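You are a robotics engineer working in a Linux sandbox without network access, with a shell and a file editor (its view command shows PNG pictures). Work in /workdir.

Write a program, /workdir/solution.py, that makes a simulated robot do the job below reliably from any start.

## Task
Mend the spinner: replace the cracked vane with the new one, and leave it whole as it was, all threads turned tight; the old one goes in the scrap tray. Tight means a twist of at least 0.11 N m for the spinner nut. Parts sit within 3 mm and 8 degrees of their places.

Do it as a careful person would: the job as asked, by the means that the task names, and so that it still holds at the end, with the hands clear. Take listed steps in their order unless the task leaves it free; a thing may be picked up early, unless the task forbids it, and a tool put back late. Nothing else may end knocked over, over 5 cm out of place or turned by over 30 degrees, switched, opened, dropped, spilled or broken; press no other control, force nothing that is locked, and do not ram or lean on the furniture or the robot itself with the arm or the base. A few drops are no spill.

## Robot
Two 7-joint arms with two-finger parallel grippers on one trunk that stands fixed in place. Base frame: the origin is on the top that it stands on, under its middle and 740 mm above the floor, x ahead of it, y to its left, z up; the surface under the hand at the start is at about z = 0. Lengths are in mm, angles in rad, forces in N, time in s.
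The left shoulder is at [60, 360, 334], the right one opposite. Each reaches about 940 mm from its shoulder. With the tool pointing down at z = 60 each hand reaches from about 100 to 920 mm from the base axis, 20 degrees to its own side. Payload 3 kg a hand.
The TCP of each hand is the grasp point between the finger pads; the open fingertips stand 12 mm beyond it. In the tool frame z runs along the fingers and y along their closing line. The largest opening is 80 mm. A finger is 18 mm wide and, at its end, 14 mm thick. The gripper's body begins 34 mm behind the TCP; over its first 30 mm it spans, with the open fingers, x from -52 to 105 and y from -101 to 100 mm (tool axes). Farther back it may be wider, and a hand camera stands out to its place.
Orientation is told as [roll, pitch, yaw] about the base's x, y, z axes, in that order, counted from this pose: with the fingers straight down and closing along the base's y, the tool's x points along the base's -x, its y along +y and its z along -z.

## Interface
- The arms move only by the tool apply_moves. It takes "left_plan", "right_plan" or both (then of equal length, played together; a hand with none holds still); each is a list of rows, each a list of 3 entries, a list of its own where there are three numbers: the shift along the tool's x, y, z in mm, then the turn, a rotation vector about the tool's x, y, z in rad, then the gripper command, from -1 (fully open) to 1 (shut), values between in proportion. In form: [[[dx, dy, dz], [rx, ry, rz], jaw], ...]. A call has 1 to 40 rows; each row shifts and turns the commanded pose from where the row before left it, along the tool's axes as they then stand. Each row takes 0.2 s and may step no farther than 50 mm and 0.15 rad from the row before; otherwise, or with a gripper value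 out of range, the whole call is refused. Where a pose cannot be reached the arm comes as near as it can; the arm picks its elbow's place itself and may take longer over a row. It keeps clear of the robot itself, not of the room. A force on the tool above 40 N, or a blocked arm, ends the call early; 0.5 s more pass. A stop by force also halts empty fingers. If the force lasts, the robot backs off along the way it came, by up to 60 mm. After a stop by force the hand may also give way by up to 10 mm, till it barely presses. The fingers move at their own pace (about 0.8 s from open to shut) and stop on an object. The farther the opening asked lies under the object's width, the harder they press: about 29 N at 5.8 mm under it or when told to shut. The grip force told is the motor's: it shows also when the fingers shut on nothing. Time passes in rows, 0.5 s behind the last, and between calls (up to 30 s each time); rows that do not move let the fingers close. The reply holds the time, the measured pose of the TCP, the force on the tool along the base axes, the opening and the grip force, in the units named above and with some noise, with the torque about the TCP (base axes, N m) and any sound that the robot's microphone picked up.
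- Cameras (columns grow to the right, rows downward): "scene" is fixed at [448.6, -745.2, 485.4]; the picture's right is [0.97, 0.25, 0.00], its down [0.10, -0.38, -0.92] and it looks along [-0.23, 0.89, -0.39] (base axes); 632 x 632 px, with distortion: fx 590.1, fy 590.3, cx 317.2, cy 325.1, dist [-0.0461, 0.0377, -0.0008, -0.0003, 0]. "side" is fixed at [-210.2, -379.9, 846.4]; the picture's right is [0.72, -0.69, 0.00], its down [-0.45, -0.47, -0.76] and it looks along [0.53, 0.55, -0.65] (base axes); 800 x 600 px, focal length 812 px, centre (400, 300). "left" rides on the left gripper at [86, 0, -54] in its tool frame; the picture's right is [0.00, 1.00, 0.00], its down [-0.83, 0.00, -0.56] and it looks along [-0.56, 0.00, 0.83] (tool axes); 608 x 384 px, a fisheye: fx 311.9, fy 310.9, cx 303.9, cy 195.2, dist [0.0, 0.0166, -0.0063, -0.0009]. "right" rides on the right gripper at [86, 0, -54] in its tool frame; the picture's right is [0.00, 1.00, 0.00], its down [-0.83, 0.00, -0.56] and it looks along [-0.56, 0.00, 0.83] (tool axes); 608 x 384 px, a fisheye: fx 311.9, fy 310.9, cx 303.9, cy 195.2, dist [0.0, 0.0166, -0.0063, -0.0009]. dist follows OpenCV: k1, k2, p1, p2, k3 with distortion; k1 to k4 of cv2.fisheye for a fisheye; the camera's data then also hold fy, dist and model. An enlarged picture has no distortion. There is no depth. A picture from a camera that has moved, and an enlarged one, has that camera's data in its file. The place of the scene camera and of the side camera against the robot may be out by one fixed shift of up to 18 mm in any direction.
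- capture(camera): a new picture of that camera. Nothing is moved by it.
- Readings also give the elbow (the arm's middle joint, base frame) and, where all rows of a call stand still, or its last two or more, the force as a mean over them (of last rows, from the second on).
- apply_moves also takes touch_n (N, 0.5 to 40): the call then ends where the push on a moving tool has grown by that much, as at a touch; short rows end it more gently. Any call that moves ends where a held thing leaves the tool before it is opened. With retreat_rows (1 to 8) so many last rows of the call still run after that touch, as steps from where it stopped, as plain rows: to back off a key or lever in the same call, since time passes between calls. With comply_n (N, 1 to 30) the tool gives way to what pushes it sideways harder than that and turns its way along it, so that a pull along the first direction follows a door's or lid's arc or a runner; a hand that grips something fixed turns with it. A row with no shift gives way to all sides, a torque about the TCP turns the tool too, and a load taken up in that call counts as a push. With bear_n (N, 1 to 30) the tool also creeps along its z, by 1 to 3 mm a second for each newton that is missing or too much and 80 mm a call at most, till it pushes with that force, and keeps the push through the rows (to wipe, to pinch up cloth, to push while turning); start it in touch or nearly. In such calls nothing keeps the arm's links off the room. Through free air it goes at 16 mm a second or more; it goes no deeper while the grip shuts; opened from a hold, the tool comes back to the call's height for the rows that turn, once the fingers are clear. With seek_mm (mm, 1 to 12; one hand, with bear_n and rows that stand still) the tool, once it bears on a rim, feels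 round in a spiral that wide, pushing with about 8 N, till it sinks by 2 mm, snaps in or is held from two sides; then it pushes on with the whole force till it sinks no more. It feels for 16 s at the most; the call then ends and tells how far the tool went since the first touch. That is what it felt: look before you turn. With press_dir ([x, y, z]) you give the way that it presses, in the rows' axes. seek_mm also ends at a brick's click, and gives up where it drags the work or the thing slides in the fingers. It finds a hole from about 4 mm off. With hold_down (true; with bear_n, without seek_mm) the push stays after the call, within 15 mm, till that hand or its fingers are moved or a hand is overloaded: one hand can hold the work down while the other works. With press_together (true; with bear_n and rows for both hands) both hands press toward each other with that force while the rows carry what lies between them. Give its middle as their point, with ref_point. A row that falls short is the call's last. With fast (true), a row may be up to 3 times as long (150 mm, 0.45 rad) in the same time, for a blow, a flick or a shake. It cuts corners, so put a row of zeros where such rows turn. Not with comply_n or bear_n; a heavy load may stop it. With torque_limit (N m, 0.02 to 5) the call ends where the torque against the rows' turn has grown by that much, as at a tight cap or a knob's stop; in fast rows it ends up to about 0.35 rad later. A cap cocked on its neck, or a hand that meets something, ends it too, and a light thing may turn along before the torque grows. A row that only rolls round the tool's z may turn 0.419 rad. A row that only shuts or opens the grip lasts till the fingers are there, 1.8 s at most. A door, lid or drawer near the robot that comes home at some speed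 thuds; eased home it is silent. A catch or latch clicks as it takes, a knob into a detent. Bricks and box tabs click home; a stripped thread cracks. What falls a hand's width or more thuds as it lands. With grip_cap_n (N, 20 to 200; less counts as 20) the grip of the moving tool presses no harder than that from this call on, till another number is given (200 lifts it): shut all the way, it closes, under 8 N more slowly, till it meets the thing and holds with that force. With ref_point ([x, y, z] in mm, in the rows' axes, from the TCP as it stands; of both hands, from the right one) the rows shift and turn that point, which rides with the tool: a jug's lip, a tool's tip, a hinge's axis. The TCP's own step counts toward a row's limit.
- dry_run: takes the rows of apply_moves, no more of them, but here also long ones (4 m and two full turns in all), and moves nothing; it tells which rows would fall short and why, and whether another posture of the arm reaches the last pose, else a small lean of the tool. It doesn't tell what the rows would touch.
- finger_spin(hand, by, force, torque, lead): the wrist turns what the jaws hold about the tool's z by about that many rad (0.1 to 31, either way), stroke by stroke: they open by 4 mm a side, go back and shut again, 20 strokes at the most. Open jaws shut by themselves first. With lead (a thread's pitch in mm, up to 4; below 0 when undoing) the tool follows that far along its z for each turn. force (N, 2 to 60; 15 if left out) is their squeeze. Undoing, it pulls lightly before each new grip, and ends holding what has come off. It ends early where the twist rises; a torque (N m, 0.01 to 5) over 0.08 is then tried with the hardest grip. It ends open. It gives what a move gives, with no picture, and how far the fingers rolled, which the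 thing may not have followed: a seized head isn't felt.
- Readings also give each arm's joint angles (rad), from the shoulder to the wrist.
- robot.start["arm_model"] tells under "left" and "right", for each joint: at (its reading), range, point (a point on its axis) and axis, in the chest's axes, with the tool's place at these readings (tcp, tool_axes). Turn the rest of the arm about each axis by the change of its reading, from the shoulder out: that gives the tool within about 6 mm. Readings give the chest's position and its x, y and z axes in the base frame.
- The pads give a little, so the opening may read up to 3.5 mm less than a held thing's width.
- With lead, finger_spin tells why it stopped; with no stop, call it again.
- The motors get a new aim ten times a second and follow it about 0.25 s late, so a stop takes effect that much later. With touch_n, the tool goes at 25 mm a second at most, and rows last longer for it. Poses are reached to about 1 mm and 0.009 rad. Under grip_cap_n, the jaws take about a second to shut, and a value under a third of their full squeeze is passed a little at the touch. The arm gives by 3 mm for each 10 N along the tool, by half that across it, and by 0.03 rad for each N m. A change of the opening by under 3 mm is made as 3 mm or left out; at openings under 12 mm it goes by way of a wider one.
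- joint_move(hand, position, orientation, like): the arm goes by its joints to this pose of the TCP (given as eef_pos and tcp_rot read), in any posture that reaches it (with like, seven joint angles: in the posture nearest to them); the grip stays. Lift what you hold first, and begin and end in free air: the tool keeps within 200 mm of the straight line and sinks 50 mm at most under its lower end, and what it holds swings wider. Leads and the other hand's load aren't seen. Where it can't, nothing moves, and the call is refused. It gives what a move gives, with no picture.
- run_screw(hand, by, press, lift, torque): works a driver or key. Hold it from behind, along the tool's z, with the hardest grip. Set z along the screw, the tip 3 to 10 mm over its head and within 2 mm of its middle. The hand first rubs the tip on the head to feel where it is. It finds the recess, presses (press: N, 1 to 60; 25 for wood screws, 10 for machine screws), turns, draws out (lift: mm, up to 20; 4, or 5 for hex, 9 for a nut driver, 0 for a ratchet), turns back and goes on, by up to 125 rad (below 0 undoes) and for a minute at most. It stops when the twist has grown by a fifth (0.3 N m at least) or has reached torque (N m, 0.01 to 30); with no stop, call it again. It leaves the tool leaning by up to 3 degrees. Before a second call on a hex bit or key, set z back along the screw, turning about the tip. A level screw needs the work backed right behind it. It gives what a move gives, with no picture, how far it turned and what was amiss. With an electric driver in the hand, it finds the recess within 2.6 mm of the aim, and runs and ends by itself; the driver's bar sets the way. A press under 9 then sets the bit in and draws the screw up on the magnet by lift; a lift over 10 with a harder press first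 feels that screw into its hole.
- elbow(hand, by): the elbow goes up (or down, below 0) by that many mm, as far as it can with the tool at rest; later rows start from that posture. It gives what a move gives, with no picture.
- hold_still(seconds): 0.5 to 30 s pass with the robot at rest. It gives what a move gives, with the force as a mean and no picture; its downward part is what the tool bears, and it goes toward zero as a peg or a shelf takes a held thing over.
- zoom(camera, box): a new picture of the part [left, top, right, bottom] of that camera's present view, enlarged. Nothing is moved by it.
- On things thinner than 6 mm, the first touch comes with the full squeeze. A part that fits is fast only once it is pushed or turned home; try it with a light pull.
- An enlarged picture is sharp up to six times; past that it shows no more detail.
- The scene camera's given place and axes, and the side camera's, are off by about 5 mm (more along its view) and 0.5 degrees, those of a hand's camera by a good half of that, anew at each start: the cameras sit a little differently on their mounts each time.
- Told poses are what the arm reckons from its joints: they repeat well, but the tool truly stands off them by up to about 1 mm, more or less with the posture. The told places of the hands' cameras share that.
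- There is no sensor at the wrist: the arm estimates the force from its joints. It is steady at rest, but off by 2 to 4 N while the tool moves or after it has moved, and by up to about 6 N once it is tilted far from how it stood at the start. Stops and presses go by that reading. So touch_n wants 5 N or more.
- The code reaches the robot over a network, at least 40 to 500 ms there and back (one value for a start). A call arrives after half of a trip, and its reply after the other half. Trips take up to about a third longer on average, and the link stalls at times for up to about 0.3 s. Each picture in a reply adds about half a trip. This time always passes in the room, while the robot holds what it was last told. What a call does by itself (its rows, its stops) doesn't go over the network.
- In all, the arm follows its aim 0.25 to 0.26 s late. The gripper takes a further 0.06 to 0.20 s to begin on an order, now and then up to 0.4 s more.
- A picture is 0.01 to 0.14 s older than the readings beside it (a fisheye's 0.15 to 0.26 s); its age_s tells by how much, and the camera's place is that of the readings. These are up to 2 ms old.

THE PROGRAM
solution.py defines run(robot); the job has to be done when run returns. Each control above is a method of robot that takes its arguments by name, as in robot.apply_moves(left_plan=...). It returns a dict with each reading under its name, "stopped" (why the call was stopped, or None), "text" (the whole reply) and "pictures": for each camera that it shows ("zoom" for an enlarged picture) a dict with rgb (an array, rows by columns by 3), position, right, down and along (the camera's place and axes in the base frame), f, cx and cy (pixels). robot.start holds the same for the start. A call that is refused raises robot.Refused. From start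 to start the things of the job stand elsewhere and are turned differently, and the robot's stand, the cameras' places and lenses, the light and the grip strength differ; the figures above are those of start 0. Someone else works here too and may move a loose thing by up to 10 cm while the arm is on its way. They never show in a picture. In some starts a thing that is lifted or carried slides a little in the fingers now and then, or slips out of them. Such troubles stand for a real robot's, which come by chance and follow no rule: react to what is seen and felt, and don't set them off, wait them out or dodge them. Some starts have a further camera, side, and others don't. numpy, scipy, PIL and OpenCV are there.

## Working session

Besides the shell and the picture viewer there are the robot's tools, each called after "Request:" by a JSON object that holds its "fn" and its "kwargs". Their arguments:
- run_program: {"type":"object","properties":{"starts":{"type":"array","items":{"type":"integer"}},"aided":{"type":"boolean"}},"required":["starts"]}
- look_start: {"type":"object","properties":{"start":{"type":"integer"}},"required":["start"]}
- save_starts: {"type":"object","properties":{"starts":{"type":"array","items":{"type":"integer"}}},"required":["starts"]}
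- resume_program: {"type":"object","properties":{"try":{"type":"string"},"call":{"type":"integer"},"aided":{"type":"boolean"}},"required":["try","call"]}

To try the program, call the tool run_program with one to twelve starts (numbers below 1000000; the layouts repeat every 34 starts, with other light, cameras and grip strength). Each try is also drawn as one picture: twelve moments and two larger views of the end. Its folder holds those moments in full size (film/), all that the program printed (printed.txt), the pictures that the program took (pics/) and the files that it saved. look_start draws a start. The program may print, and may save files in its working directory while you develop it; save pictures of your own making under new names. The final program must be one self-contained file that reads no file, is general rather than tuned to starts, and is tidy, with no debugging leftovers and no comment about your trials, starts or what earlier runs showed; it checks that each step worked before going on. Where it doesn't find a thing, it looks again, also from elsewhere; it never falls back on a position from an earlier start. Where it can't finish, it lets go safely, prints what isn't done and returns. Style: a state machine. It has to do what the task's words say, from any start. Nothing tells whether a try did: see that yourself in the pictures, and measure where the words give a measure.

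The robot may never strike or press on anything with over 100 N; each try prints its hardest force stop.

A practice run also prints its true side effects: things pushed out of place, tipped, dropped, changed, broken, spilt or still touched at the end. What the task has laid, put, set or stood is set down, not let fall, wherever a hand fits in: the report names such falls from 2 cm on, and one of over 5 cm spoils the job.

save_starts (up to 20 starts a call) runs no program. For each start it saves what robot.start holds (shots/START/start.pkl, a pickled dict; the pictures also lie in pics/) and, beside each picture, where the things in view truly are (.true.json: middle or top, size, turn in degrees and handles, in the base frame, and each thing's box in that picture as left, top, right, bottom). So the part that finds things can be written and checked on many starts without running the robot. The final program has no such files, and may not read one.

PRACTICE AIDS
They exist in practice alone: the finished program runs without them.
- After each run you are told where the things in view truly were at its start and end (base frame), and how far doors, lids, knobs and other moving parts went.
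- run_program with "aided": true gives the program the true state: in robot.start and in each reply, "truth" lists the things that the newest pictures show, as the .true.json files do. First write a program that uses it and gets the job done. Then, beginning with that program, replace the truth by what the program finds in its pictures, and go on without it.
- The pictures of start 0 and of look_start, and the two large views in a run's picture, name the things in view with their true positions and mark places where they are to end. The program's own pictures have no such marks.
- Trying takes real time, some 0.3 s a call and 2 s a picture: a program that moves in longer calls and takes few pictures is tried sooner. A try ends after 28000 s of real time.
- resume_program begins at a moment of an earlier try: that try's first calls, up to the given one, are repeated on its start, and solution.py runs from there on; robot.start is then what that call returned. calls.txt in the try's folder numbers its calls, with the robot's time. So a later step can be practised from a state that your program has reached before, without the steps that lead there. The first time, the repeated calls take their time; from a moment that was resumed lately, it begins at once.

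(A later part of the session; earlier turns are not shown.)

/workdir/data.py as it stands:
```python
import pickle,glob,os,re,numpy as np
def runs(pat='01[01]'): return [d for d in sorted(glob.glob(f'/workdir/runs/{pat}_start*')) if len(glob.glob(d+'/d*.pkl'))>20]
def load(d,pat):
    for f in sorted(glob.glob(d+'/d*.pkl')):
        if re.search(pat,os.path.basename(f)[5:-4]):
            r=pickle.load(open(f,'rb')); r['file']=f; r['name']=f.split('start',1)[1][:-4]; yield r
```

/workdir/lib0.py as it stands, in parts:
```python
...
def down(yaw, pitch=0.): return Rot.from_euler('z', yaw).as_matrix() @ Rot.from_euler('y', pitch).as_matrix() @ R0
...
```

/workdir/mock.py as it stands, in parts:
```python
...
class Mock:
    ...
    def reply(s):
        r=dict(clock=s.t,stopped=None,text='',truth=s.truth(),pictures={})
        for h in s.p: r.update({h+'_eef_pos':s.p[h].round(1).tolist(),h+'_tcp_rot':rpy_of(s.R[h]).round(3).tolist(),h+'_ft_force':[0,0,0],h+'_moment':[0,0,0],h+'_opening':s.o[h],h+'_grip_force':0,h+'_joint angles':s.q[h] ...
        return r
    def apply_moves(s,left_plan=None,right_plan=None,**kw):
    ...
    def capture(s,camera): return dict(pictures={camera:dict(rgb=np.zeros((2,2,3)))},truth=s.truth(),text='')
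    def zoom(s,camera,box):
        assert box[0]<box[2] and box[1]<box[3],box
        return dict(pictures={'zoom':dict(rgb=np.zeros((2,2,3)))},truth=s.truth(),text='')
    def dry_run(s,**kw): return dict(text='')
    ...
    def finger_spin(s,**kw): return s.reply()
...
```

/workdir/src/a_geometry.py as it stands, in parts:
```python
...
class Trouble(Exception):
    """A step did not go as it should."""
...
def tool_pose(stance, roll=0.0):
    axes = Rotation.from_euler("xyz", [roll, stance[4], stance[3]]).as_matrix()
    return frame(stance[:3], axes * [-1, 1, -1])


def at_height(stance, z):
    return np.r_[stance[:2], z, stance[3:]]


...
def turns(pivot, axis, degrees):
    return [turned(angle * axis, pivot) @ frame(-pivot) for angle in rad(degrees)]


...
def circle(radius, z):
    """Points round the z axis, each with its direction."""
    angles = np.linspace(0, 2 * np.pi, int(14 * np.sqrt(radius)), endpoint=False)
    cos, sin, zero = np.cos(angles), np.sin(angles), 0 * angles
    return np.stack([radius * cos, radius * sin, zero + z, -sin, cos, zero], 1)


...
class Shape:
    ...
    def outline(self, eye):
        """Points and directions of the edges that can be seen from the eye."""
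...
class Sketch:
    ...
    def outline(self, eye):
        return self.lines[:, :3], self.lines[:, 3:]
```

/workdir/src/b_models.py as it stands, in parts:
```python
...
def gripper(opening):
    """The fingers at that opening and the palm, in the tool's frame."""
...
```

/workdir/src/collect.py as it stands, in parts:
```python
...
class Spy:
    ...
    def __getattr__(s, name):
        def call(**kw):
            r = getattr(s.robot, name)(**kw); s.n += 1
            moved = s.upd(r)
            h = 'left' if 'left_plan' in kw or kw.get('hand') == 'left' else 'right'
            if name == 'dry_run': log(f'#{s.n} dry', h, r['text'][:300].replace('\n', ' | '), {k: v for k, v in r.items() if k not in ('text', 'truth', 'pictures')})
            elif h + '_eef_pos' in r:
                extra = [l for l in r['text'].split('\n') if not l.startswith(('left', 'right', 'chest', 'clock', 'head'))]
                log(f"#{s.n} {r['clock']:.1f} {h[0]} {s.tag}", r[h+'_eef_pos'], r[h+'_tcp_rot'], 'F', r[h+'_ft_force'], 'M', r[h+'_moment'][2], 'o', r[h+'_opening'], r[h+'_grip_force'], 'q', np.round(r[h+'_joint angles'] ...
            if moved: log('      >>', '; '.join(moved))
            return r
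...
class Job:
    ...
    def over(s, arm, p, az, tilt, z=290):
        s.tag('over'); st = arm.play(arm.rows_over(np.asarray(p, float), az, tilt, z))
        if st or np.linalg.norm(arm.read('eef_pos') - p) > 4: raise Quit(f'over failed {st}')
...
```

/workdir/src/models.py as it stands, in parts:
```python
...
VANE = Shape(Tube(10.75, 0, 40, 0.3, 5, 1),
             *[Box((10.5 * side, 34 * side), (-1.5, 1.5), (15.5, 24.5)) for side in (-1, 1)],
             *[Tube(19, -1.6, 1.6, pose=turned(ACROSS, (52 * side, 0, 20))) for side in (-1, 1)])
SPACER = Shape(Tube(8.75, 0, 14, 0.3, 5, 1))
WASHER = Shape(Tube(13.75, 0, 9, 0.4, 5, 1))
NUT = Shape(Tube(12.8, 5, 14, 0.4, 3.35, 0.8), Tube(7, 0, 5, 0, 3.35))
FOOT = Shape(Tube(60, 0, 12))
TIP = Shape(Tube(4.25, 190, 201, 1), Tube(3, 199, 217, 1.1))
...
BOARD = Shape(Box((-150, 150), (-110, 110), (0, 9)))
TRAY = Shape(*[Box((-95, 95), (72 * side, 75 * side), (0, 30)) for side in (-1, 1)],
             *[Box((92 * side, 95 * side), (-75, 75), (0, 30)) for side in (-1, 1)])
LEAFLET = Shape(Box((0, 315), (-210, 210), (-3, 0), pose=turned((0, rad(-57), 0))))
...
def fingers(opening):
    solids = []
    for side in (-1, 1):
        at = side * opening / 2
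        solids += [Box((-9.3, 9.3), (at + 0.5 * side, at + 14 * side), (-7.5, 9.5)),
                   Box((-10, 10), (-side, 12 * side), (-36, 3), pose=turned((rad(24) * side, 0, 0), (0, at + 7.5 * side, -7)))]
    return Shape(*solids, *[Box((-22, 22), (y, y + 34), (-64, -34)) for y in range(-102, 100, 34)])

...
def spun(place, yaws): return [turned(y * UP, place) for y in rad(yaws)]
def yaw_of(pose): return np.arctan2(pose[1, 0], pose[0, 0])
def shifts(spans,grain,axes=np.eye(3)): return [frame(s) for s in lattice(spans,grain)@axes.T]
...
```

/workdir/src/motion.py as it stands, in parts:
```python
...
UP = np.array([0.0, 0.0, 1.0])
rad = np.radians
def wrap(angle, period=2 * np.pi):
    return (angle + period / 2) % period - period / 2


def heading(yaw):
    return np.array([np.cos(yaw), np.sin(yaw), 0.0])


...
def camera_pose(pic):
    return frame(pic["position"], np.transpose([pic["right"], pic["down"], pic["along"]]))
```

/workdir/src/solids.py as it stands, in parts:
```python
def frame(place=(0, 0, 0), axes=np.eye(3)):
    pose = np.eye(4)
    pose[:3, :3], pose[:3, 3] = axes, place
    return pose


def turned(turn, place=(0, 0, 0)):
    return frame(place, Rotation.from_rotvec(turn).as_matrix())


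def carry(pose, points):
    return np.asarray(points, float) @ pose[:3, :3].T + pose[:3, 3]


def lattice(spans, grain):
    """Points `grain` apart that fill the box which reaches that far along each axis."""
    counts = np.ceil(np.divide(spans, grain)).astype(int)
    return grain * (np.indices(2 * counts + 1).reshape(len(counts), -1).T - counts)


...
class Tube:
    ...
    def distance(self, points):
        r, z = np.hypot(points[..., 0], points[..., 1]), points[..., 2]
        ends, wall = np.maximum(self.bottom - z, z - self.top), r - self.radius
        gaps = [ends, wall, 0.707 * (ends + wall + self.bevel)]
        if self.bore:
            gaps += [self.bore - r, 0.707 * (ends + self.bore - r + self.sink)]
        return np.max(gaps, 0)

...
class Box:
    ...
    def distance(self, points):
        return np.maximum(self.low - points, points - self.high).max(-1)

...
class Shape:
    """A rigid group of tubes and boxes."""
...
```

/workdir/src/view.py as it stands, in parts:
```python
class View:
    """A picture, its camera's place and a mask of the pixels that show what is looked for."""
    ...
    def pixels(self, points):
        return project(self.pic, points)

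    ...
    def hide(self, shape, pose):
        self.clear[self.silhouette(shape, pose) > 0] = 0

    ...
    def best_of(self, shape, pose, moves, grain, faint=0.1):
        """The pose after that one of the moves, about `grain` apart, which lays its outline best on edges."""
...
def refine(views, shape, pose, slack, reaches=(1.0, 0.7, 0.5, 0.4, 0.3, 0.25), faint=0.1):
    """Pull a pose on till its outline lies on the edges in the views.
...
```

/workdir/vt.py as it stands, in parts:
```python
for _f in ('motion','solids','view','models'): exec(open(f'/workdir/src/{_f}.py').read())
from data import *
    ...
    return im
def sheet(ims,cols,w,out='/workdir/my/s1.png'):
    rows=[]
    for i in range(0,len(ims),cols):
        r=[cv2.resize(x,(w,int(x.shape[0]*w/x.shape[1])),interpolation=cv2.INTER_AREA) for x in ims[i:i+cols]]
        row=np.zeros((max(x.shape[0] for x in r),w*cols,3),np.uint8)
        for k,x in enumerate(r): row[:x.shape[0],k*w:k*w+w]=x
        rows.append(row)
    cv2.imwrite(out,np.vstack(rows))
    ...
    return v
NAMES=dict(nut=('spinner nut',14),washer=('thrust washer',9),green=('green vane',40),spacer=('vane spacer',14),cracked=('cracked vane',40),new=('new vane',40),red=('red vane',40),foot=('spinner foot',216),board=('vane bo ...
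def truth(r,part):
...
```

```bash
cd /workdir && cat > src/d_scene.py <<'E'


# ---------------------------------------------------------------- the things on the bench

BENCH_MIDDLE = np.array([330.0, 40.0, 0.0])
BENCH_TILES = [np.array([x, y, 0.0]) for y in (40, 340, -260) for x in (240, 480)]


class Thing:
    """Something to be found by its shape and hue; it may be turned by `sweep` degrees either way."""

    def __init__(self, name, shape, hue, least, grain=2, sweep=0, mark=None):
        self.name, self.shape, self.hue, self.mark = name, shape, hue, mark or shape
        self.least, self.grain, self.sweep = least, grain, sweep
        self.pose = frame(BENCH_MIDDLE)
        self.score = 0.0  # how well it was seen, 0 while it is missing
        self.looks = 0  # how many looks have been spent on finding it

    @property
    def place(self):
        return self.pose[:3, 3]

    def angles(self, sweep, step):
        return np.arange(-sweep, sweep + 0.1, step) if self.sweep else [0]

    def match(self, view, centre, span):
        """The best pose for it within `span` of the centre, and its score, which is 0 if too poor."""
        poses = spun(frame(centre, self.pose[:3, :3]), self.angles(self.sweep, 6))
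        found = [view.search(self.mark, self.hue, spun(pose, self.angles(6, 1.5)), 20, self.grain / 2)[0]
                 for _, pose in view.search(self.mark, self.hue, poses, span, self.grain, 3)]
        score, pose = max(found, key=lambda pair: pair[0])
        slack = (5, 5, 0, 0, 0, 0.05 if self.sweep else 0)
        pose, share = view.refine(self.shape, pose, slack, self.grain * np.array([2, 1.25, 1, 0.75]))
        return pose, score * share if score * share > self.least else 0.0


class Part(Thing):
    """A part that goes on the rod at the height `seat`, gripped `grip` above its underside at that tilt."""

    def __init__(self, name, shape, hue, seat, grip, tilt):
        self.bladed = shape is VANE
        super().__init__(name, shape, hue, 0.15, sweep=90 if self.bladed else 0)
        self.seat, self.grip, self.tilt = seat, grip, rad(tilt)
        self.hub = shape.solids[0]
        self.width, self.height = 2 * self.hub.radius, self.hub.top
        self.opening = self.width + 14
        self.zoom = 80 if self.bladed else 28
        self.pose = turned(-np.pi / 2 * UP, BENCH_MIDDLE)
        self.settled = True  # false while it is in doubt whether it sits right on the rod

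    def locate(self, view, pose):
        """Its exact pose within 12 mm of that one, or None."""
        score, pose = view.search(self.shape, self.hue, spun(pose, self.angles(10, 2)), 12, 0.5)[0]
        pose = view.best_of(self.shape, pose, shifts((2, 2, 0), 0.3), 0.3)
        pose, share = view.refine(self.shape, pose, (1, 1, 0, 0, 0, 0.03 * self.bladed))
        return pose if score > 0.2 and share > 0.35 else None

    def holds(self, on_rod):
        """The ways to hold it, each with a cost. Loose, it can also be taken from straight above."""
        ways = [(self.tilt, self.grip, 0)]
        if self.tilt and not on_rod:
            ways.append((0, max(13.4, self.height - 2), 6))
        for tilt, grip, cost in ways:
            for yaw in rad(np.arange(0, 360, 10)):
                skew = wrap(yaw - np.pi / 2, np.pi) * self.bladed
                if abs(skew) < rad(55):
                    place = grip * UP + 2.8 * np.sin(tilt) * heading(yaw)
                    yield inv(tool_pose([*place, yaw, tilt])), cost + (skew / 0.7) ** 2


class Scene:
    """What is known about the things and how far the job has come."""

    def __init__(self):
        self.leaflet = Thing("leaflet", LEAFLET, PAPER, 0.2, grain=4, sweep=18, mark=LEAFLET_HEM)
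        self.board = Thing("vane board", BOARD, WOOD, 0.2, grain=4, sweep=90)
        self.tray = Thing("scrap tray", TRAY, SHADE, 0.15, grain=3, sweep=90)
        self.foot = Thing("spinner", FOOT, BLACK, 0.15, grain=4)
        self.red = Part("red vane", VANE, RED, 42, 41, 45)
        self.cracked = Part("cracked vane", VANE, BLUE, 96, 41, 45)
        self.new = Part("new vane", VANE, BLUE, 96, 41, 45)
        self.spacer = Part("spacer", SPACER, WHITE, 136, 16.5, 45)
        self.green = Part("green vane", VANE, GREEN, 150, 41, 45)
        self.washer = Part("washer", WASHER, BLACK, 190, 13.4, 0)
        self.nut = Part("nut", NUT, BRASS, NUT_SEAT, 13.4, 0)
        self.order = [self.red, self.new, self.spacer, self.green, self.washer, self.nut]
        self.stack = [self.cracked if part is self.new else part for part in self.order]
        self.loose = [self.new]
        for part in self.stack:
            part.pose[2, 3] = part.seat
        self.scrapped = self.tight = False

    # -- progress

    def missing(self):
        return next((thing for thing in (self.foot, self.board, self.tray, *self.loose) if not thing.score), None)

    def next_part(self):
        """The part to be moved next, or None if all are where they belong."""
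        if any(part is not wanted or not part.settled for part, wanted in zip(self.stack, self.order)):
            return self.stack[-1]
        if not self.scrapped:
            return self.cracked
        return self.order[len(self.stack)] if len(self.stack) < len(self.order) else None

    def undone(self):
        tasks = [] if self.scrapped else ["the cracked vane is not in the scrap tray"]
        tasks += [f"the {part.name} is not in its place" for part in self.order
                  if part not in self.stack or not part.settled]
        return tasks + ([] if self.tight else ["the nut is not tight"])

    def take(self, part):
        (self.stack if part in self.stack else self.loose).remove(part)

    def put_on_rod(self, part, settled):
        part.pose = self.seat(part)
        part.settled = settled
        self.stack.append(part)

    def put_down(self, part, pose, seen):
        part.pose = turned(yaw_of(pose) * UP, self.on_ground(pose[:3, 3]))
        part.score = float(seen)
        self.loose.append(part)

    # -- places

    def over_rod(self, place):
        return norm((place - self.foot.place)[:2]) < 20

    def seat(self, part):
        """The pose in which a part comes to rest when it is let go on the rod."""
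        return self.foot.pose @ frame(UP * (NUT_FREE if part is self.nut else part.seat))

    def place_spinner(self, place, yaw):
        self.foot.pose = turned(yaw * UP, place * (1, 1, 0))
        for part in self.stack:
            part.pose = self.foot.pose @ frame(part.place[2] * UP)

    def ground(self, points):
        """The height of what lies under these points: the bench, the board, the tray's floor or the foot."""
        low = points * (1, 1, 0) + UP
        decks = BOARD.at(self.board.pose), TRAY_FLOOR.at(self.tray.pose), FOOT.at(self.foot.pose)
        return np.max([deck.skin[:, 2].max() * (deck.distance(low) < 0) for deck in decks], 0)

    def on_ground(self, place):
        return np.r_[place[:2], self.ground(place)]

    def in_tray(self, place):
        return np.all(np.abs(carry(inv(self.tray.pose), place)[:2]) < (70, 50))

    def goals(self, part):
        """The poses in which a part may end."""
        if part is self.cracked:
            return spun(frame(4 * UP) @ self.tray.pose, np.r_[-50:51:10, 130:231:10])
        return spun(self.seat(part), (0, 180) if part.bladed else np.arange(0, 360, 10))

    def obstacles(self, part, at_rod=False):
        shape = TRUNK + WALLS + PEGS.at(self.board.pose) + TRAY.at(self.tray.pose)
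        if self.leaflet.score:
            shape += LEAFLET_STAND.at(self.leaflet.pose)
        if not at_rod:
            shape += MAST.at(self.foot.pose)
        return sum((other.shape.at(other.pose) for other in self.loose if other is not part), shape)

    def free_spots(self, part, side):
        """Level places with room round them on that side of the bench, each with a cost."""
        obstacles = self.obstacles(part)
        for spot in lattice((160, 60, 0), 20) + (400, 330 * side, 0):
            spot = self.on_ground(spot)
            room = obstacles.distance(spot + 15 * UP)
            if room > 30 and np.ptp(self.ground(spot + lattice((25, 25, 0), 25))) == 0 and not self.in_tray(spot):
                yield spot, 4 * max(0, 1 - room / 100) ** 2

    # -- seeing

    def masked(self, view, thing):
        """The view without what could be mistaken for that thing."""
        view = copy.copy(view)
        view.clear = view.clear.copy()
        view.hide(TRUNK)
        others = [self.leaflet, *self.loose] + [self.foot] * (thing.hue in (BLACK, SHADE))
        for other in others:
            if other.score and other is not thing:
                view.hide(other.shape, other.pose)
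        if self.foot.score and thing is not self.foot:
            for other in self.stack:
                view.hide(other.shape, other.pose)
        return view

    def seek(self, thing, view, centre, span):
        """Look for a thing within `span` of the centre, and book it if it shows better than before."""
        level = self.on_ground if isinstance(thing, Part) else lambda place: place * (1, 1, 0)
        pose, score = thing.match(self.masked(view, thing), level(centre), span)
        if score > thing.score:
            thing.pose, thing.score = frame(level(pose[:3, 3]), pose[:3, :3]), score
            if thing is self.foot:
                self.place_spinner(thing.place, yaw_of(self.red.pose))
                self.align_spinner(view)

    def top_vane(self):
        return [part for part in self.stack if part.bladed and part.settled][-1]

    def align_spinner(self, view):
        """Book the spinner's place and heading from its topmost vane; tells whether that was seen."""
        vane = self.top_vane()
        pose = vane.locate(view, vane.match(view, vane.place, 16)[0])
        if pose is not None:
            self.place_spinner(pose[:3, 3], yaw_of(pose))
        return pose is not None

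    def find_tip(self, view, from_above):
        """Book the rod's exact place from its tip; tells whether that was seen."""
        pose, top = self.foot.pose, self.stack[-1]
        if from_above:
            pose = view.best_of(TIP_FACE, pose, shifts((3.5, 3.5, 0), 0.25), 0.25, 0.4)
            pose, share = view.refine(TIP_FACE, pose, (1, 1, 0, 0, 0, 0), (0.3, 0.25, 0.2), 0.3)
        else:
            shape = TIP + Shape(top.hub).at(frame(top.place[2] * UP))
            pose = view.best_of(shape, pose, shifts((5, 5, 0), 0.3), 0.3)
            pose, share = view.refine(shape, pose, (1, 1, 0, 0, 0, 0), (0.5, 0.4, 0.3, 0.25))
            if top is not self.nut:
                pose = view.best_of(TIP, pose, shifts((1.2, 1.2, 0), 0.15), 0.2)
                pose, _ = view.refine(TIP, pose, (1, 1, 0, 0, 0, 0), (0.3, 0.25, 0.2))
        if share > 0.4:
            self.place_spinner(pose[:3, 3], yaw_of(pose))
        return share > 0.4
E
cat > src/e_hand.py <<'E'


# ---------------------------------------------------------------- arms and hands

class Arm:
    """One arm: keeps track of its commanded pose and turns stances into rows."""

    def __init__(self, robot, name):
        self.robot, self.name = robot, name
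        self.side = 1 if name == "left" else -1
        self.shoulder = np.array([60.0, 360.0 * self.side, 334.0])
        self.jaw = -1.0
        self.shunned = []  # stances at which something went wrong
        self.adopt(robot.start)

    def read(self, key):
        return np.array(self.reply[f"{self.name}_{key}"], float)

    @property
    def tool(self):
        roll, tilt, yaw = self.read("tcp_rot")
        return tool_pose([*self.read("eef_pos"), yaw, tilt], roll)

    def adopt(self, reply):
        """Take the measured pose as the commanded one, as the robot does after a stop."""
        self.reply = reply
        self.aim = self.tool
        _, self.tilt, yaw = self.read("tcp_rot")
        guess = self.bearing(self.read("eef_pos")) + self.side * self.read("joint angles")[6]
        self.yaw = guess + wrap(yaw - guess)

    @property
    def stance(self):
        return np.r_[self.aim[:3, 3], self.yaw, self.tilt]

    def bearing(self, place):
        return np.arctan2(place[1] - self.shoulder[1], place[0] - self.shoulder[0])

    def mid_yaw(self, place):
        """The yaw at which the wrist is in the middle of its range."""
        return self.bearing(place) - self.side * np.pi / 4

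    def stance_for(self, pose, hold):
        """The stance that brings a part, held so, to that pose."""
        axes = (pose @ inv(hold))[:3, :3]
        yaw, tilt = np.arctan2(-axes[0, 1], axes[1, 1]), np.arctan2(axes[2, 0], -axes[2, 2])
        place = pose[:3, 3] - carry(tool_pose([0, 0, 0, yaw, tilt]), hold[:3, 3])
        return np.r_[place, self.mid_yaw(place) + wrap(yaw - self.mid_yaw(place)), tilt]

    def strain(self, stance):
        """How awkward a stance is for this arm."""
        reach = norm(carry(tool_pose(stance), -207 * UP) - self.shoulder)
        swing = self.side * (stance[3] - self.bearing(stance))
        mishaps = sum(norm((stance - other)[:3]) < 30 and abs(stance[3] - other[3]) < 0.3 for other in self.shunned)
        return (((reach - 500) / 130) ** 2 + ((stance[3] - self.mid_yaw(stance)) / 2) ** 4
                + (np.sin(stance[4]) * (swing - 0.35) / 0.6) ** 2 + 2 * mishaps)

    def row(self, shift=(0, 0, 0), turn=(0, 0, 0)):
        """One row, rounded as the robot rounds it, and booked."""
        shift, turn = np.round(shift, 1), np.round(turn, 3)
        self.aim = self.aim @ turned(turn, shift)
        return [shift.tolist(), turn.tolist(), self.jaw]

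    def rows_to(self, stance, step=40.0, swing=0.125):
        gap = stance - self.stance
        count = int(np.ceil(max(norm(gap[:3]) / step, norm(gap[3:]) / swing) - 0.004))
        rows = []
        for between in np.linspace(self.stance, stance, count + 1)[1:]:
            move = inv(self.aim) @ tool_pose(between)
            turn = Rotation.from_matrix(move[:3, :3]).as_rotvec()
            rows.append(self.row(move[:3, 3], turn / max(1, norm(turn) / (1.16 * swing))))
        self.yaw, self.tilt = stance[3:]
        return rows

    def rows_over(self, stance, step=40.0, swing=0.125):
        """Rows that rise, cross over and sink to the stance; a short way is crossed lower down."""
        start = self.stance
        short = norm((stance - start)[:2]) < 40 and norm((stance - start)[3:]) < 0.3
        height = max(start[2], stance[2]) if short else SAFE_HEIGHT
        corners = [at_height(end, max(end[2], height)) for end in (start, stance)]
        return [row for corner in (*corners, stance) for row in self.rows_to(corner, step, swing)]

    def rows_turning(self, angle, lead=0.0, step=0.418):
        """Rows that turn the upright tool about the vertical and follow a thread of that lead."""
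        count = int(np.ceil(abs(angle) / step))
        heights = self.aim[2, 3] + np.linspace(0, lead * angle / (2 * np.pi), count + 1)[1:]
        self.yaw += round(angle / count, 3) * count
        return [self.row((0, 0, self.aim[2, 3] - z), (0, 0, -angle / count)) for z in heights]

    def rows_gripping(self, opening):
        self.jaw = float(np.clip(1 - opening / 40, -1, 1))
        return [self.row()]

    def reaches(self, stances):
        ghost = copy.copy(self)
        rows = [row for stance in stances for row in ghost.rows_over(stance, 200, 0.6)] or [ghost.row()]
        return "every row is in reach" in self.robot.dry_run(**{self.name + "_plan": rows})["text"]

    def play(self, rows, **options):
        """Run rows; tells why they were stopped, if they were."""
        for first in range(0, len(rows), 40):
            self.reply = self.robot.apply_moves(**{self.name + "_plan": rows[first:first + 40]}, **options)
            if self.reply["stopped"]:
                self.adopt(self.reply)
                return self.reply["stopped"]
        return None

    def move(self, rows, **options):
        """Run rows through free air and check that they have arrived. Tells by how much they missed."""
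        stopped = self.play(rows, **options)
        error = inv(self.aim) @ self.tool
        shift, turn = error[:3, 3], Rotation.from_matrix(error[:3, :3]).as_rotvec()
        if stopped or norm(shift) > 6 or norm(turn) > 0.05:
            self.adopt(self.reply)
            raise Trouble(stopped or f"the {self.name} arm fell short")
        self.aim = self.aim @ turned(turn / 2, shift / 2)
        return norm(shift)

    def travel(self, stance):
        self.move(self.rows_over(stance))

    def settle(self, stance):
        """Go a short way to a stance as exactly as the arm can."""
        for _ in range(3):
            if self.move(self.rows_to(stance, 15)) < 0.6:
                break

    def rise(self, height):
        self.move(self.rows_to(at_height(self.stance, max(height, self.stance[2])), 25))

    def rest(self):
        self.travel(np.array([400, 400 * self.side, 400, 0, rad(30)]))


class Hand(Arm):
    """An arm with its camera and the part that it carries."""

    def __init__(self, robot, name):
        super().__init__(robot, name)
        self.lens = View(robot.start["pictures"][name])
        self.mount = inv(self.tool) @ camera_pose(self.lens.pic)
        self.offset = np.zeros(3)  # from the camera's told place to its true one, in its own frame
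        self.calibrated = False
        self.part = self.hold = None

    def calibrate(self):
        """Find the camera's true place on the hand from where it sees the wide open finger pads."""
        view = View(self.robot.capture(camera=self.name)["pictures"][self.name])
        tool = self.tool_in(view)
        pads = view.best_of(PAD_EDGES, tool, shifts((12, 9, 12), 1, tool[:3, :3]), 1, 0.5)
        pads, share = view.refine(PAD_EDGES, pads, (3, 3, 3, 0, 0, 0), (1, 0.6, 0.4), 0.4)
        self.calibrated = share > 0.65
        if self.calibrated:
            self.offset = (tool - pads)[:3, 3] @ camera_pose(view.pic)[:3, :3]
            self.mount = self.mount @ frame(self.offset)

    def tool_in(self, view):
        return camera_pose(view.pic) @ inv(self.mount)

    def picture(self, centre=None, half=0):
        """The camera's whole view, or enlarged the part of it that reaches `half` mm round the centre."""
        if centre is None:
            pic = self.robot.capture(camera=self.name)["pictures"][self.name]
        else:
            local = carry(inv(self.tool @ self.mount), centre)
            pixel = self.lens.pixels(carry(camera_pose(self.lens.pic), local))
            size = max(50, self.lens.pic["f"] * np.arctan(half / norm(local)))
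            box = np.clip([pixel - size, pixel + size], 0, self.lens.clear.shape[::-1]).astype(int)
            pic = self.robot.zoom(camera=self.name, box=box.ravel().tolist())["pictures"]["zoom"]
        view = View(dict(pic, position=carry(camera_pose(pic), self.offset)))
        view.hide(gripper(self.read("opening")), self.tool_in(view))
        return view

    def look(self, centre=None, half=0):
        """A picture of what lies beyond the hand and its load."""
        view = self.picture(centre, half)
        if self.part:
            view.hide(self.part.shape, self.tool_in(view) @ self.hold)
        return view

    def look_at(self, part):
        """Find a loose part's exact pose; tells how far it is from where it was booked."""
        pose = part.locate(self.look(carry(part.pose, part.height * UP), part.zoom), part.pose)
        if pose is None:
            part.score = 0.0
            return np.inf
        miss, part.pose = norm(pose[:3, 3] - part.place), pose
        return miss

    def inspect(self):
        """Measure how the load lies in the fingers; tells whether it was seen well."""
        part = self.part
        view = self.picture(carry(self.load, part.height * UP), part.zoom)
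        tool = self.tool_in(view)
        slides = shifts((7, 0, 7), 0.4, tool[:3, :3])
        pose = view.best_of(HUB_TOP if part.bladed else part.shape, tool @ self.hold, slides, 0.4)
        if part.bladed:
            top = carry(pose, part.height * UP)
            pitches, spins = turns(top, tool[:3, 1], np.r_[-15:16:1.5]), turns(top, pose[:3, 2], np.r_[-15:16])
            pose = view.best_of(part.shape, pose, [pitch @ spin for pitch in pitches for spin in spins], 0.6)
        pose, share = view.refine(part.shape, pose, (2, 2, 2, 0.05, 0.05, 0.05 * part.bladed))
        if share > 0.5:
            self.hold = inv(tool) @ pose
        return share > 0.5

    @property
    def load(self):
        """The pose of the part in the fingers."""
        return self.tool @ self.hold

    def feels(self, part):
        return -3.5 < self.read("opening") - part.width < 1.5

    def play(self, rows, **options):
        stopped = super().play(rows, **options)
        if self.part and not self.feels(self.part):
            raise Trouble(f"the {self.part.name} slipped out of the fingers")
        return stopped

    def lower(self, pose, step, touch):
        """Lower the load to a pose till it is felt to bear; tells how far above it that was."""
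        stance = self.stance_for(pose, self.hold)
        self.play(self.rows_to(at_height(stance, stance[2] - 1.5), step), touch_n=touch)
        return (self.load - pose)[2, 3]

    def let_go(self, part):
        self.part = None
        self.play(self.rows_gripping(part.opening))

    def viewpoint(self, stance, rod):
        """The stance near that one from which the rod's tip is seen best."""
        if stance[4] < rad(20):
            return np.r_[rod[:2], 255, stance[3:]]
        eye = carry(tool_pose([0, 0, 0, *stance[3:]]), self.mount[:3, 3])
        return np.r_[(rod - eye + 7 * heading(stance[3]))[:2], 273, stance[3:]]


class Option:
    """One way to have a part at a pose: the hand, its hold, and the stances there and at the best goal."""

    def __init__(self, hand, hold, pose, cost=0.0, goals=()):
        self.hand, self.hold, self.pose = hand, hold, pose
        self.stances = [hand.stance_for(pose, hold)]
        if goals:
            self.stances.append(min((hand.stance_for(goal, hold) for goal in goals), key=hand.strain))
        self.cost = cost + sum(map(hand.strain, self.stances))
E
cat > src/f_job.py <<'E'


# ---------------------------------------------------------------- the job

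class Job:
    """The state machine: each state does one step, checks it and returns the next state."""

    MOST_STEPS, MOST_TROUBLES = 300, 20

    def __init__(self, robot):
        self.robot, self.scene = robot, Scene()
        self.left, self.right = self.hands = Hand(robot, "left"), Hand(robot, "right")
        self.hand, self.part, self.option = self.left, self.scene.nut, None

    def run(self):
        state, troubles = self.calibrate, 0
        for _ in range(self.MOST_STEPS):
            try:
                state = state()
            except (Trouble, self.robot.Refused) as trouble:
                print(f"{state.__name__}: {trouble}")
                troubles += 1
                state = self.recover if troubles < self.MOST_TROUBLES else None
            if state is None:
                break
        self.finish()

    # -- getting to know the bench

    def calibrate(self):
        for hand in self.hands:
            if not hand.calibrated:
                hand.calibrate()
            if not hand.calibrated:
                hand.rest()
                hand.calibrate()
        return self.survey

    def survey(self):
        scene = self.scene
        self.use(self.right)
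        for tilt in (15, 34):
            self.hand.travel(np.r_[BENCH_MIDDLE[:2], 400, 0, rad(tilt)])
            view = self.hand.look()
            for thing in (scene.leaflet, scene.board, scene.foot, scene.tray, scene.new):
                scene.seek(thing, view, BENCH_MIDDLE, 400)
        return self.choose

    def search(self):
        """Look for what is missing: from here, from above its last place, then all over the bench."""
        scene, thing = self.scene, self.scene.missing()
        places = [thing.place] * 4 + BENCH_TILES
        thing.looks += 1
        if thing.looks > len(places):
            if thing.looks > len(places) + 1 or thing not in scene.order:
                print(f"The {thing.name} is nowhere to be seen.")
                return None
            scene.take(thing)
            scene.put_on_rod(thing, settled=False)
            return self.choose
        place = places[thing.looks - 1]
        if thing.looks > 3:
            if not self.hand.part:
                self.use(self.left if place[1] > 100 else self.right)
            stance = np.r_[np.clip(place[:2] + (70, 0), (330, -400), (520, 400)), 330, 0, rad(34)]
            if self.hand.reaches([stance]):
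                self.hand.travel(stance)
        scene.seek(thing, self.hand.look(), place, 170)
        return self.choose

    def choose(self):
        if self.scene.missing():
            return self.search
        if self.hand.part:
            return self.deliver
        if not self.scene.next_part():
            return self.check if self.scene.tight else self.screw
        self.part = self.scene.next_part()
        return self.approach

    # -- picking up

    def approach(self):
        """Choose how to take the part, hover by it and see that it is still there."""
        scene, part = self.scene, self.part
        on_rod = part in scene.stack
        goals = scene.goals(part) if part.bladed else ()
        self.plan([Option(hand, hold, part.pose, cost, goals)
                   for hand in self.hands for hold, cost in part.holds(on_rod)])
        if not self.option:
            raise Trouble(f"no hand can get at the {part.name}")
        hand, stance = self.hand, self.option.stances[0]
        hand.hold = self.option.hold
        hand.let_go(part)
        if on_rod:
            return self.grasp if self.sight_spinner(stance) else self.choose
        hand.travel(at_height(stance, stance[2] + 50))
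        return self.grasp if hand.look_at(part) < 4 else self.choose

    def grasp(self):
        scene, hand, part = self.scene, self.hand, self.part
        on_rod = part in scene.stack
        stance = hand.stance_for(part.pose, hand.hold)
        hand.settle(at_height(stance, hand.stance[2]))
        hand.move(hand.rows_to(stance, 12), touch_n=12)
        if not on_rod:
            if hand.look_at(part) > 5:
                raise Trouble(f"the {part.name} is not between the fingers")
            hand.settle(hand.stance_for(part.pose, hand.hold))
        hand.play(hand.rows_gripping(0))
        if not hand.feels(part):
            if on_rod and not part.settled:
                scene.take(part)
                scene.put_down(part, part.pose, seen=False)
            raise Trouble(f"the fingers did not close on the {part.name}")
        if on_rod and part is scene.nut:
            return self.unscrew
        scene.take(part)
        hand.part, part.looks = part, 0
        return self.lift

    def unscrew(self):
        scene, hand, nut = self.scene, self.hand, self.scene.nut
        scene.tight = False
        hand.play(hand.rows_turning(0.24, LEAD, 0.03))
        self.wind(2 * np.pi * (NUT_FREE - nut.place[2]) / LEAD + 9)
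        hand.hold = inv(hand.tool) @ nut.pose
        hand.part = nut
        if hand.inspect() and hand.load[2, 3] < NUT_FREE - 2:
            nut.pose[2, 3], hand.part = hand.load[2, 3], None
            raise Trouble("the nut is still on the thread")
        scene.take(nut)
        return self.lift

    def lift(self):
        hand = self.hand
        place = hand.load[:3, 3]
        rise = (TIP_HEIGHT + 14 if self.scene.over_rod(place) else 45) - place[2]
        if rise > 1:
            hand.move(hand.rows_to(at_height(hand.stance, hand.stance[2] + rise), 12), touch_n=15)
        return self.choose

    # -- putting down

    def deliver(self):
        """Choose where the load goes: to its goal if its turn has come and the hold allows it."""
        scene, hand, part = self.scene, self.hand, self.part
        if part is scene.next_part():
            options = [Option(hand, hand.hold, goal) for goal in scene.goals(part)]
            if part is scene.cracked:
                self.plan(options)
                return self.scrap if self.option else self.park
            self.plan([option for option in options if abs(option.stances[0][4] - part.tilt) < rad(20)])
            return self.fit if self.option else self.park
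        return self.park

    def park(self):
        hand = self.hand
        self.plan([Option(hand, hand.hold, pose, cost) for spot, cost in self.scene.free_spots(self.part, hand.side)
                   for pose in spun(frame(spot), np.arange(0, 360, 20))])
        if not self.option:
            raise Trouble(f"there is no room to put the {self.part.name} down")
        return self.set_down

    def scrap(self):
        """Hover over the tray and see that it is still there."""
        scene, hand, tray = self.scene, self.hand, self.scene.tray
        hand.travel(at_height(self.option.stances[0], SAFE_HEIGHT))
        expected, tray.score = tray.place, 0.0
        scene.seek(tray, hand.look(), expected, 120)
        if not tray.score or norm(tray.place - expected) > 12:
            return self.choose
        self.option.pose = frame(tray.place - expected) @ self.option.pose
        return self.set_down

    def set_down(self):
        scene, hand, part, pose = self.scene, self.hand, self.part, self.option.pose
        above = frame(35 * UP) @ pose
        hand.travel(hand.stance_for(above, hand.hold))
        hand.inspect()
        hand.settle(hand.stance_for(above, hand.hold))
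        if hand.lower(pose, 8, 10) > 5:
            raise Trouble(f"the {part.name} met something on its way down")
        hand.let_go(part)
        scene.put_down(part, pose, seen=True)
        hand.rise(hand.stance[2] + 50)
        hand.look_at(part)
        if part is scene.cracked:
            scene.scrapped = bool(part.score) and scene.in_tray(part.place)
        return self.choose

    def fit(self):
        """Thread the load onto the rod and lower it to its seat."""
        scene, hand, part = self.scene, self.hand, self.part
        if not self.sight_spinner(self.option.stances[0]):
            return self.choose
        if not hand.inspect():
            return self.park
        seat = min(scene.goals(part), key=lambda goal: abs(wrap(yaw_of(goal) - yaw_of(self.option.pose))))
        above = hand.stance_for(frame((TIP_HEIGHT + 5 - seat[2, 3]) * UP) @ seat, hand.hold)
        hand.move(hand.rows_to(at_height(above, hand.stance[2]), 15))
        hand.settle(above)
        if hand.lower(seat, *((4, 9) if part is scene.nut else (12, 12))) > 3:
            raise Trouble(f"the {part.name} did not slide down the rod")
        hand.let_go(part)
        scene.put_on_rod(part, settled=not part.bladed)
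        if part is scene.nut:
            return self.screw
        hand.rise(255)
        return self.verify if part.bladed else self.choose

    def verify(self):
        """See that the vane just fitted lies in line with those below it."""
        scene, hand, vane = self.scene, self.hand, self.part
        hand.travel(hand.viewpoint(hand.stance, scene.foot.place))
        pose = vane.locate(hand.look(), vane.pose)
        vane.settled = pose is not None and abs(wrap(yaw_of(pose) - yaw_of(vane.pose))) < rad(3.5)
        return self.choose

    # -- the nut

    def screw(self):
        """Take the nut afresh, upright and centred, and run it down the thread."""
        scene, hand, nut = self.scene, self.hand, self.scene.nut
        if not scene.over_rod(hand.stance[:3]) or hand.stance[2] > TIP_HEIGHT + 15:
            nut.settled = False
            return self.choose
        hand.settle(np.r_[nut.place + nut.grip * UP, hand.yaw, 0])
        hand.play(hand.rows_gripping(0))
        self.wind(2 * np.pi * (NUT_SEAT - nut.place[2]) / LEAD)
        return self.tighten

    def tighten(self):
        scene, hand, nut = self.scene, self.hand, self.scene.nut
        for _ in range(5):
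            hand.play(hand.rows_gripping(35) + hand.rows_turning(hand.mid_yaw(nut.place) + 1.2 - hand.yaw))
            hand.adopt(self.robot.finger_spin(hand=hand.name, by=2.5, lead=LEAD, force=20, torque=0.2))
            if "torque asked for" in hand.reply["text"] and any(self.resists() for _ in range(8)):
                break
        else:
            raise Trouble("the nut does not get tight")
        hand.let_go(nut)
        hand.rise(255)
        scene.tight = True
        return self.choose

    def check(self):
        """Look the finished work over."""
        self.use(self.right)
        self.hand.travel(np.r_[BENCH_MIDDLE[:2], 400, 0, rad(34)])
        self.hand.look()
        return None

    # -- mishaps and the end

    def recover(self):
        """Find out what the hand still holds, and get it clear."""
        scene, hand, part = self.scene, self.hand, self.part
        if hand.part and hand.feels(part):
            hand.shunned.append(hand.stance if not self.option else self.option.stances[0])
            return self.lift
        if hand.part and scene.over_rod(hand.load[:3, 3]):
            scene.put_on_rod(part, settled=False)
        elif hand.part:
            scene.put_down(part, hand.load, seen=False)
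        elif self.option:
            hand.shunned.append(self.option.stances[0])
        hand.let_go(part)
        hand.rise(255 if scene.over_rod(hand.stance[:3]) else 100)
        return self.choose if scene.foot.score or scene.foot.looks else self.calibrate

    def finish(self):
        """Put down what is still held, take the hands away and tell what is left undone."""
        for step in (self.lift, self.park, self.set_down, self.hand.rest):
            try:
                if self.hand.part or step == self.hand.rest:
                    step()
            except (Trouble, self.robot.Refused) as trouble:
                print(f"{step.__name__}: {trouble}")
        undone = self.scene.undone()
        print("Not done: " + "; ".join(undone) if undone else "The spinner is mended.")

    # -- helpers

    def use(self, hand):
        """Work with that hand from now on, with the other one out of the way."""
        if hand is not self.hand:
            self.hand.rest()
            self.hand = hand

    def plan(self, options):
        """Settle on the cheapest option that leaves the hand room and is within reach, if there is one."""
        scene, part, self.option = self.scene, self.part, None
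        options = sorted(options, key=lambda option: option.cost)[:150]
        if not options:
            return
        obstacles = scene.obstacles(part, scene.over_rod(options[0].pose[:3, 3]))
        body = gripper(part.opening) + HAND_BODY
        for option in options:
            shape = body.at(tool_pose(option.stances[0]))
            sunk = (shape.skin[:, 2] < scene.ground(shape.skin)).any()
            gap = (shape + part.shape.at(option.pose) if self.hand.part else shape).gap(obstacles)
            option.cost += np.inf if sunk or gap < 2 else 4 * max(0, 1 - gap / 25) ** 2
        for option in sorted(options, key=lambda option: option.cost)[:24]:
            if np.isfinite(option.cost):
                self.use(option.hand)
                if option.hand.reaches(option.stances):
                    self.option = option
                    return

    def sight_spinner(self, stance):
        """Hover by the rod and book its exact place; tells whether it was about where it was expected."""
        scene, hand, expected = self.scene, self.hand, self.scene.foot.place
        hand.travel(hand.viewpoint(stance, expected))
        if not scene.align_spinner(hand.look()):
            scene.foot.score = 0.0
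            return False
        if norm(scene.foot.place - expected) > 6:
            return False
        if not scene.find_tip(hand.look(scene.foot.place + TIP_HEIGHT * UP, 30), stance[4] >= rad(20)):
            raise Trouble("the rod's tip is not to be seen from here")
        scene.foot.looks = 0
        return True

    def wind(self, angle):
        """Turn the gripped nut by that angle in long strokes of the wrist; above 0 undoes it."""
        hand, nut, way = self.hand, self.scene.nut, np.sign(angle)
        middle = hand.mid_yaw(nut.place)
        while abs(angle) > 0.1:
            rows = []
            if way * (hand.yaw - middle) > 2:
                rows = hand.rows_gripping(35) + hand.rows_turning(middle - 2.5 * way - hand.yaw) + hand.rows_gripping(0)
            stroke = way * min(abs(angle), 2.5 - way * (hand.yaw - middle))
            stopped = hand.play(rows + hand.rows_turning(stroke, LEAD))
            if stopped or not hand.feels(nut):
                raise Trouble(stopped or "the fingers lost the nut")
            angle -= stroke
            nut.pose[2, 3] = np.clip(nut.place[2] + LEAD * stroke / (2 * np.pi), NUT_SEAT, NUT_FREE)

    def resists(self):
        """Turn the nut on a little; tells whether it took a twist well above what counts as tight."""
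        hand = self.hand
        hand.play(hand.rows_gripping(0))
        before = hand.read("moment")[2]
        hand.play(hand.rows_turning(-0.04) + [hand.row()] * 2)
        held = hand.read("moment")[2]
        hand.play(hand.rows_gripping(35))
        return held - hand.read("moment")[2] > 0.16 or held - before > 0.33


def run(robot):
    Job(robot).run()
E
mv src/motion.py src/solids.py src/view.py src/models.py src/collect.py /tmp/ ; ls src; sed -i "s#/workdir/src/#/workdir/old/src1/#" vt.py; cat src/[a-f]_*.py | wc
```

```text
a_geometry.py
b_models.py
c_view.py
d_scene.py
e_hand.py
f_job.py
   1195    6367   54492
```

```bash
cd /workdir && cat > nt.py <<'E'
import glob as _g
for _f in sorted(_g.glob('/workdir/src/[a-f]_*.py')): exec(compile(open(_f).read(),_f,'exec'))
from data import *
import time
np.set_printoptions(suppress=True,linewidth=200)
def bgr(v,gamma=.7): return np.ascontiguousarray((255*(v.pic['rgb'][:,:,::-1]/255.)**gamma).astype(np.uint8))
def draw(v,pts,col=(0,0,255),im=None,r=16):
    im=bgr(v) if im is None else im
    for u in np.clip(v.pixels(pts),-1e4,1e4): cv2.circle(im,(int(u[0]*16),int(u[1]*16)),r,col,-1,cv2.LINE_AA,4)
    return im
def sheet(ims,cols,w,out='/workdir/my/s1.png'):
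    rows=[]
    for i in range(0,len(ims),cols):
        r=[cv2.resize(x,(w,int(x.shape[0]*w/x.shape[1])),interpolation=cv2.INTER_AREA) for x in ims[i:i+cols]]
        row=np.zeros((max(x.shape[0] for x in r),w*cols,3),np.uint8)
        for k,x in enumerate(r): row[:x.shape[0],k*w:k*w+w]=x
        rows.append(row)
    cv2.imwrite(out,np.vstack(rows))
def label(im,t,s=.8): cv2.putText(im,t,(4,int(26*s)),0,s,(0,0,255),2 if s>.6 else 1); return im
def masked(v):
    im=bgr(v); c,_=cv2.findContours(np.uint8(v.clear<1),cv2.RETR_LIST,cv2.CHAIN_APPROX_NONE); cv2.drawContours(im,c,-1,(0,255,255),1); return im
def show(v,shape,pose,im=None,r=14): return draw(v,carry(pose,v.outline(shape,pose)[0]),im=masked(v) if im is None else im,r=r)
NAMES=dict(nut=('spinner nut',14),washer=('thrust washer',9),green=('green vane',40),spacer=('vane spacer',14),cracked=('cracked vane',40),new=('new vane',40),red=('red vane',40),foot=('spinner foot',216),board=('vane board',24),tray=('scrap tray',8),leaflet=('spinner leaflet',266))
def truth(r,part):
    t=r['truth'][NAMES[part][0]]; p=turned(rad(t['yaw'])*UP,np.array(t['centre'])-NAMES[part][1]/2*UP)
    if part in('board','leaflet'): p=p@turned([0,0,np.pi/2])
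    return p@frame([-96,0,0]) if part=='leaflet' else p
class Fake:
    def __init__(s,d):
        s.start=pickle.load(open(f"/workdir/shots/{int(d.split('start')[1])}/start.pkl",'rb'))
    def capture(s,camera): return dict(pictures={camera:s.pic})
    def zoom(s,camera,box): return dict(pictures={'zoom':s.pic})
_H={}
def hands(d):
    if d not in _H:
        f=Fake(d); _H[d]={}
        for r in load(d,'^start'):
            h=_H[d][r['arm']]=Hand(f,r['arm']); f.pic=r['pic']; h.calibrate()
    return _H[d]
def handat(r):
    h=hands(os.path.dirname(r['file']))[r['arm']]; h.robot.pic=r['pic']; h.part=None
    e=Rotation.from_matrix(r['R']*[-1,1,-1]).as_euler('xyz')
    h.adopt(dict(h.reply,**{h.name+'_eef_pos':r['p'],h.name+'_tcp_rot':e,h.name+'_opening':r['opening']})); return h
def view(r): return handat(r).look()
def err(p,T,per=np.pi): return [*(p-T)[:2,3],np.degrees(wrap(yaw_of(p)-yaw_of(T),per))]
E
cat > n1.py <<'E'
from nt import *
CAL=pickle.load(open('my/cal.pkl','rb'))
om=Thing.match
for d in runs():
    H=hands(d); out=[]
    for n,h in H.items(): out.append('%.2f'%norm(h.mount[:3,:3]@h.offset-CAL[d,n]-[.3,0,1.65]))
    sc=Scene(); t0=time.time(); rs=list(load(d,'^start'))[-1],list(load(d,'^survey'))[-1]
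    for r in rs[1:] if 1 else rs:
        v=view(r)
        for k in('leaflet','board','foot','tray','new'): sc.seek(getattr(sc,k),v,BENCH_MIDDLE,400)
    for k in('leaflet','board','foot','tray','new'):
        t=getattr(sc,k); out.append('%5.1f %5.1f %5.1f (%.2f)'%(*err(t.pose,truth(r,k),2*np.pi if k in('foot','new') else np.pi),t.score))
    print(d[-3:],'|'.join(out),'%.1f'%(time.time()-t0))
E
python3 n1.py
```

```text
rt0 0.73|0.70|-145.1 -59.6  -2.0 (0.00)| -2.6  -0.3   0.3 (0.62)| -0.9  -0.5   0.2 (0.45)|  0.2   1.6   0.6 (0.27)| -2.1   5.6  -0.6 (0.74) 1.5
t12 0.77|0.29|-144.1 -15.6  -2.0 (0.00)|  2.0   2.2   0.3 (0.57)|  1.6   0.6   0.3 (0.45)|  5.0   4.0  -0.1 (0.29)|  2.9   6.3   0.2 (0.75) 1.4
t17 0.54|0.71|-141.1  30.4  -2.0 (0.00)|  2.1  -0.4  -0.1 (0.60)|  2.2  -1.1   0.2 (0.39)|  7.2   1.9  -1.0 (0.25)|  1.5  -3.2  -0.2 (0.82) 1.4
t19 0.72|1.04|-137.0  26.0   0.0 (0.00)|  1.7   2.1   0.1 (0.58)|  0.0  -2.2  -0.2 (0.39)|  2.0   4.0  -0.6 (0.26)|  2.1  -0.5  -1.1 (0.77) 1.4
rt2 0.44|0.46|  1.8  -2.2  -0.5 (0.32)|  2.5   3.4   0.1 (0.62)|  1.0   2.0  -0.4 (0.46)|  0.9   6.9  -0.1 (0.22)|  2.7   8.2  -0.0 (0.76) 1.4
rt9 0.86|0.65|-123.2 -52.7   4.0 (0.00)| -2.9  -0.5   0.6 (0.59)| -0.2  -0.7  -0.1 (0.38)|  3.4   3.2  -0.1 (0.27)| -2.7  -2.6  -0.1 (0.81) 1.5
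rt1 0.68|0.68| -8.3 -126.3   0.1 (0.23)| -7.2   3.1  -0.1 (0.61)| -5.3   1.9  -0.1 (0.36)| -1.9   6.2   0.6 (0.30)| -6.7   7.8   0.1 (0.75) 1.5
t10 0.64|0.53| -0.2  -3.6  -0.3 (0.31)| -1.2  -1.1   0.1 (0.59)| -0.1   0.6  -0.2 (0.43)|  7.0   2.6  -0.9 (0.38)| -0.3   4.6  -0.0 (0.77) 1.6
t11 0.76|0.70|-10.0 -110.1  -0.3 (0.25)| -1.9  -0.5  -0.1 (0.62)|103.0  20.0  28.0 (0.00)|  7.4   2.6   0.0 (0.47)| -1.7  -3.1  -0.1 (0.78) 1.0
t13 0.54|0.68|  2.1 -128.1  -0.6 (0.22)|  1.7   1.2  -0.2 (0.60)|  1.0  -0.1  -0.3 (0.48)|  3.2   3.3  -0.9 (0.27)|  1.4   5.2  -0.1 (0.80) 1.5
t14 0.72|0.43|-123.9 -21.4   8.0 (0.00)|  0.3   2.5   0.4 (0.56)|  1.5   1.1   0.2 (0.47)|  8.1   5.4  -1.8 (0.35)|  1.3   7.9   0.3 (0.68) 1.4
t15 0.56|0.39|-135.1 -36.6  -2.0 (0.00)| -1.5   0.8  -0.1 (0.59)| -0.7  -0.8   0.1 (0.42)|  3.3   3.9   0.0 (0.30)| -0.3   6.5  -0.1 (0.79) 1.4
rt3 0.53|0.43|  6.3 -129.3   0.0 (0.25)|  3.2  -1.2   0.5 (0.63)| -0.4  -4.3  -0.0 (0.44)|  1.6   3.5   0.5 (0.24)|  1.8  -2.5   0.2 (0.79) 1.4
rt4 0.46|0.43|-142.0 -47.3  -1.0 (0.00)| -3.0  -2.3   0.5 (0.62)| -1.1  -1.9  -0.5 (0.48)|  4.2   2.3  -1.6 (0.26)| -2.1   3.1   0.4 (0.79) 1.4
rt5 0.69|0.25|-135.2 -31.3  -4.0 (0.00)| -3.3  -0.4   0.5 (0.56)|  1.4   0.0  -0.5 (0.48)|  6.7   3.5  -0.8 (0.38)| -2.3   4.3   0.5 (0.72) 1.5
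rt6 0.42|0.43|-137.4 -14.6  -5.0 (0.00)|  1.8   0.8  -0.0 (0.60)|  3.0   0.3  -0.0 (0.48)|  5.8   3.3   0.2 (0.29)|  2.0   5.1  -0.4 (0.78) 1.5
rt7 0.64|0.40|-142.1 -15.6  -2.0 (0.00)| -2.8  -1.0   0.6 (0.57)| -1.5  -1.0  -0.4 (0.42)|  1.2   2.7  -0.4 (0.33)| -2.9   3.7  -0.4 (0.80) 1.4
rt8 0.56|0.19|  1.9 -128.1  -0.2 (0.25)| -0.4   0.9  -0.1 (0.55)| -0.2   0.3  -0.2 (0.42)|  6.7   4.2  -0.6 (0.38)|  0.6   6.1   0.3 (0.68) 1.4
```

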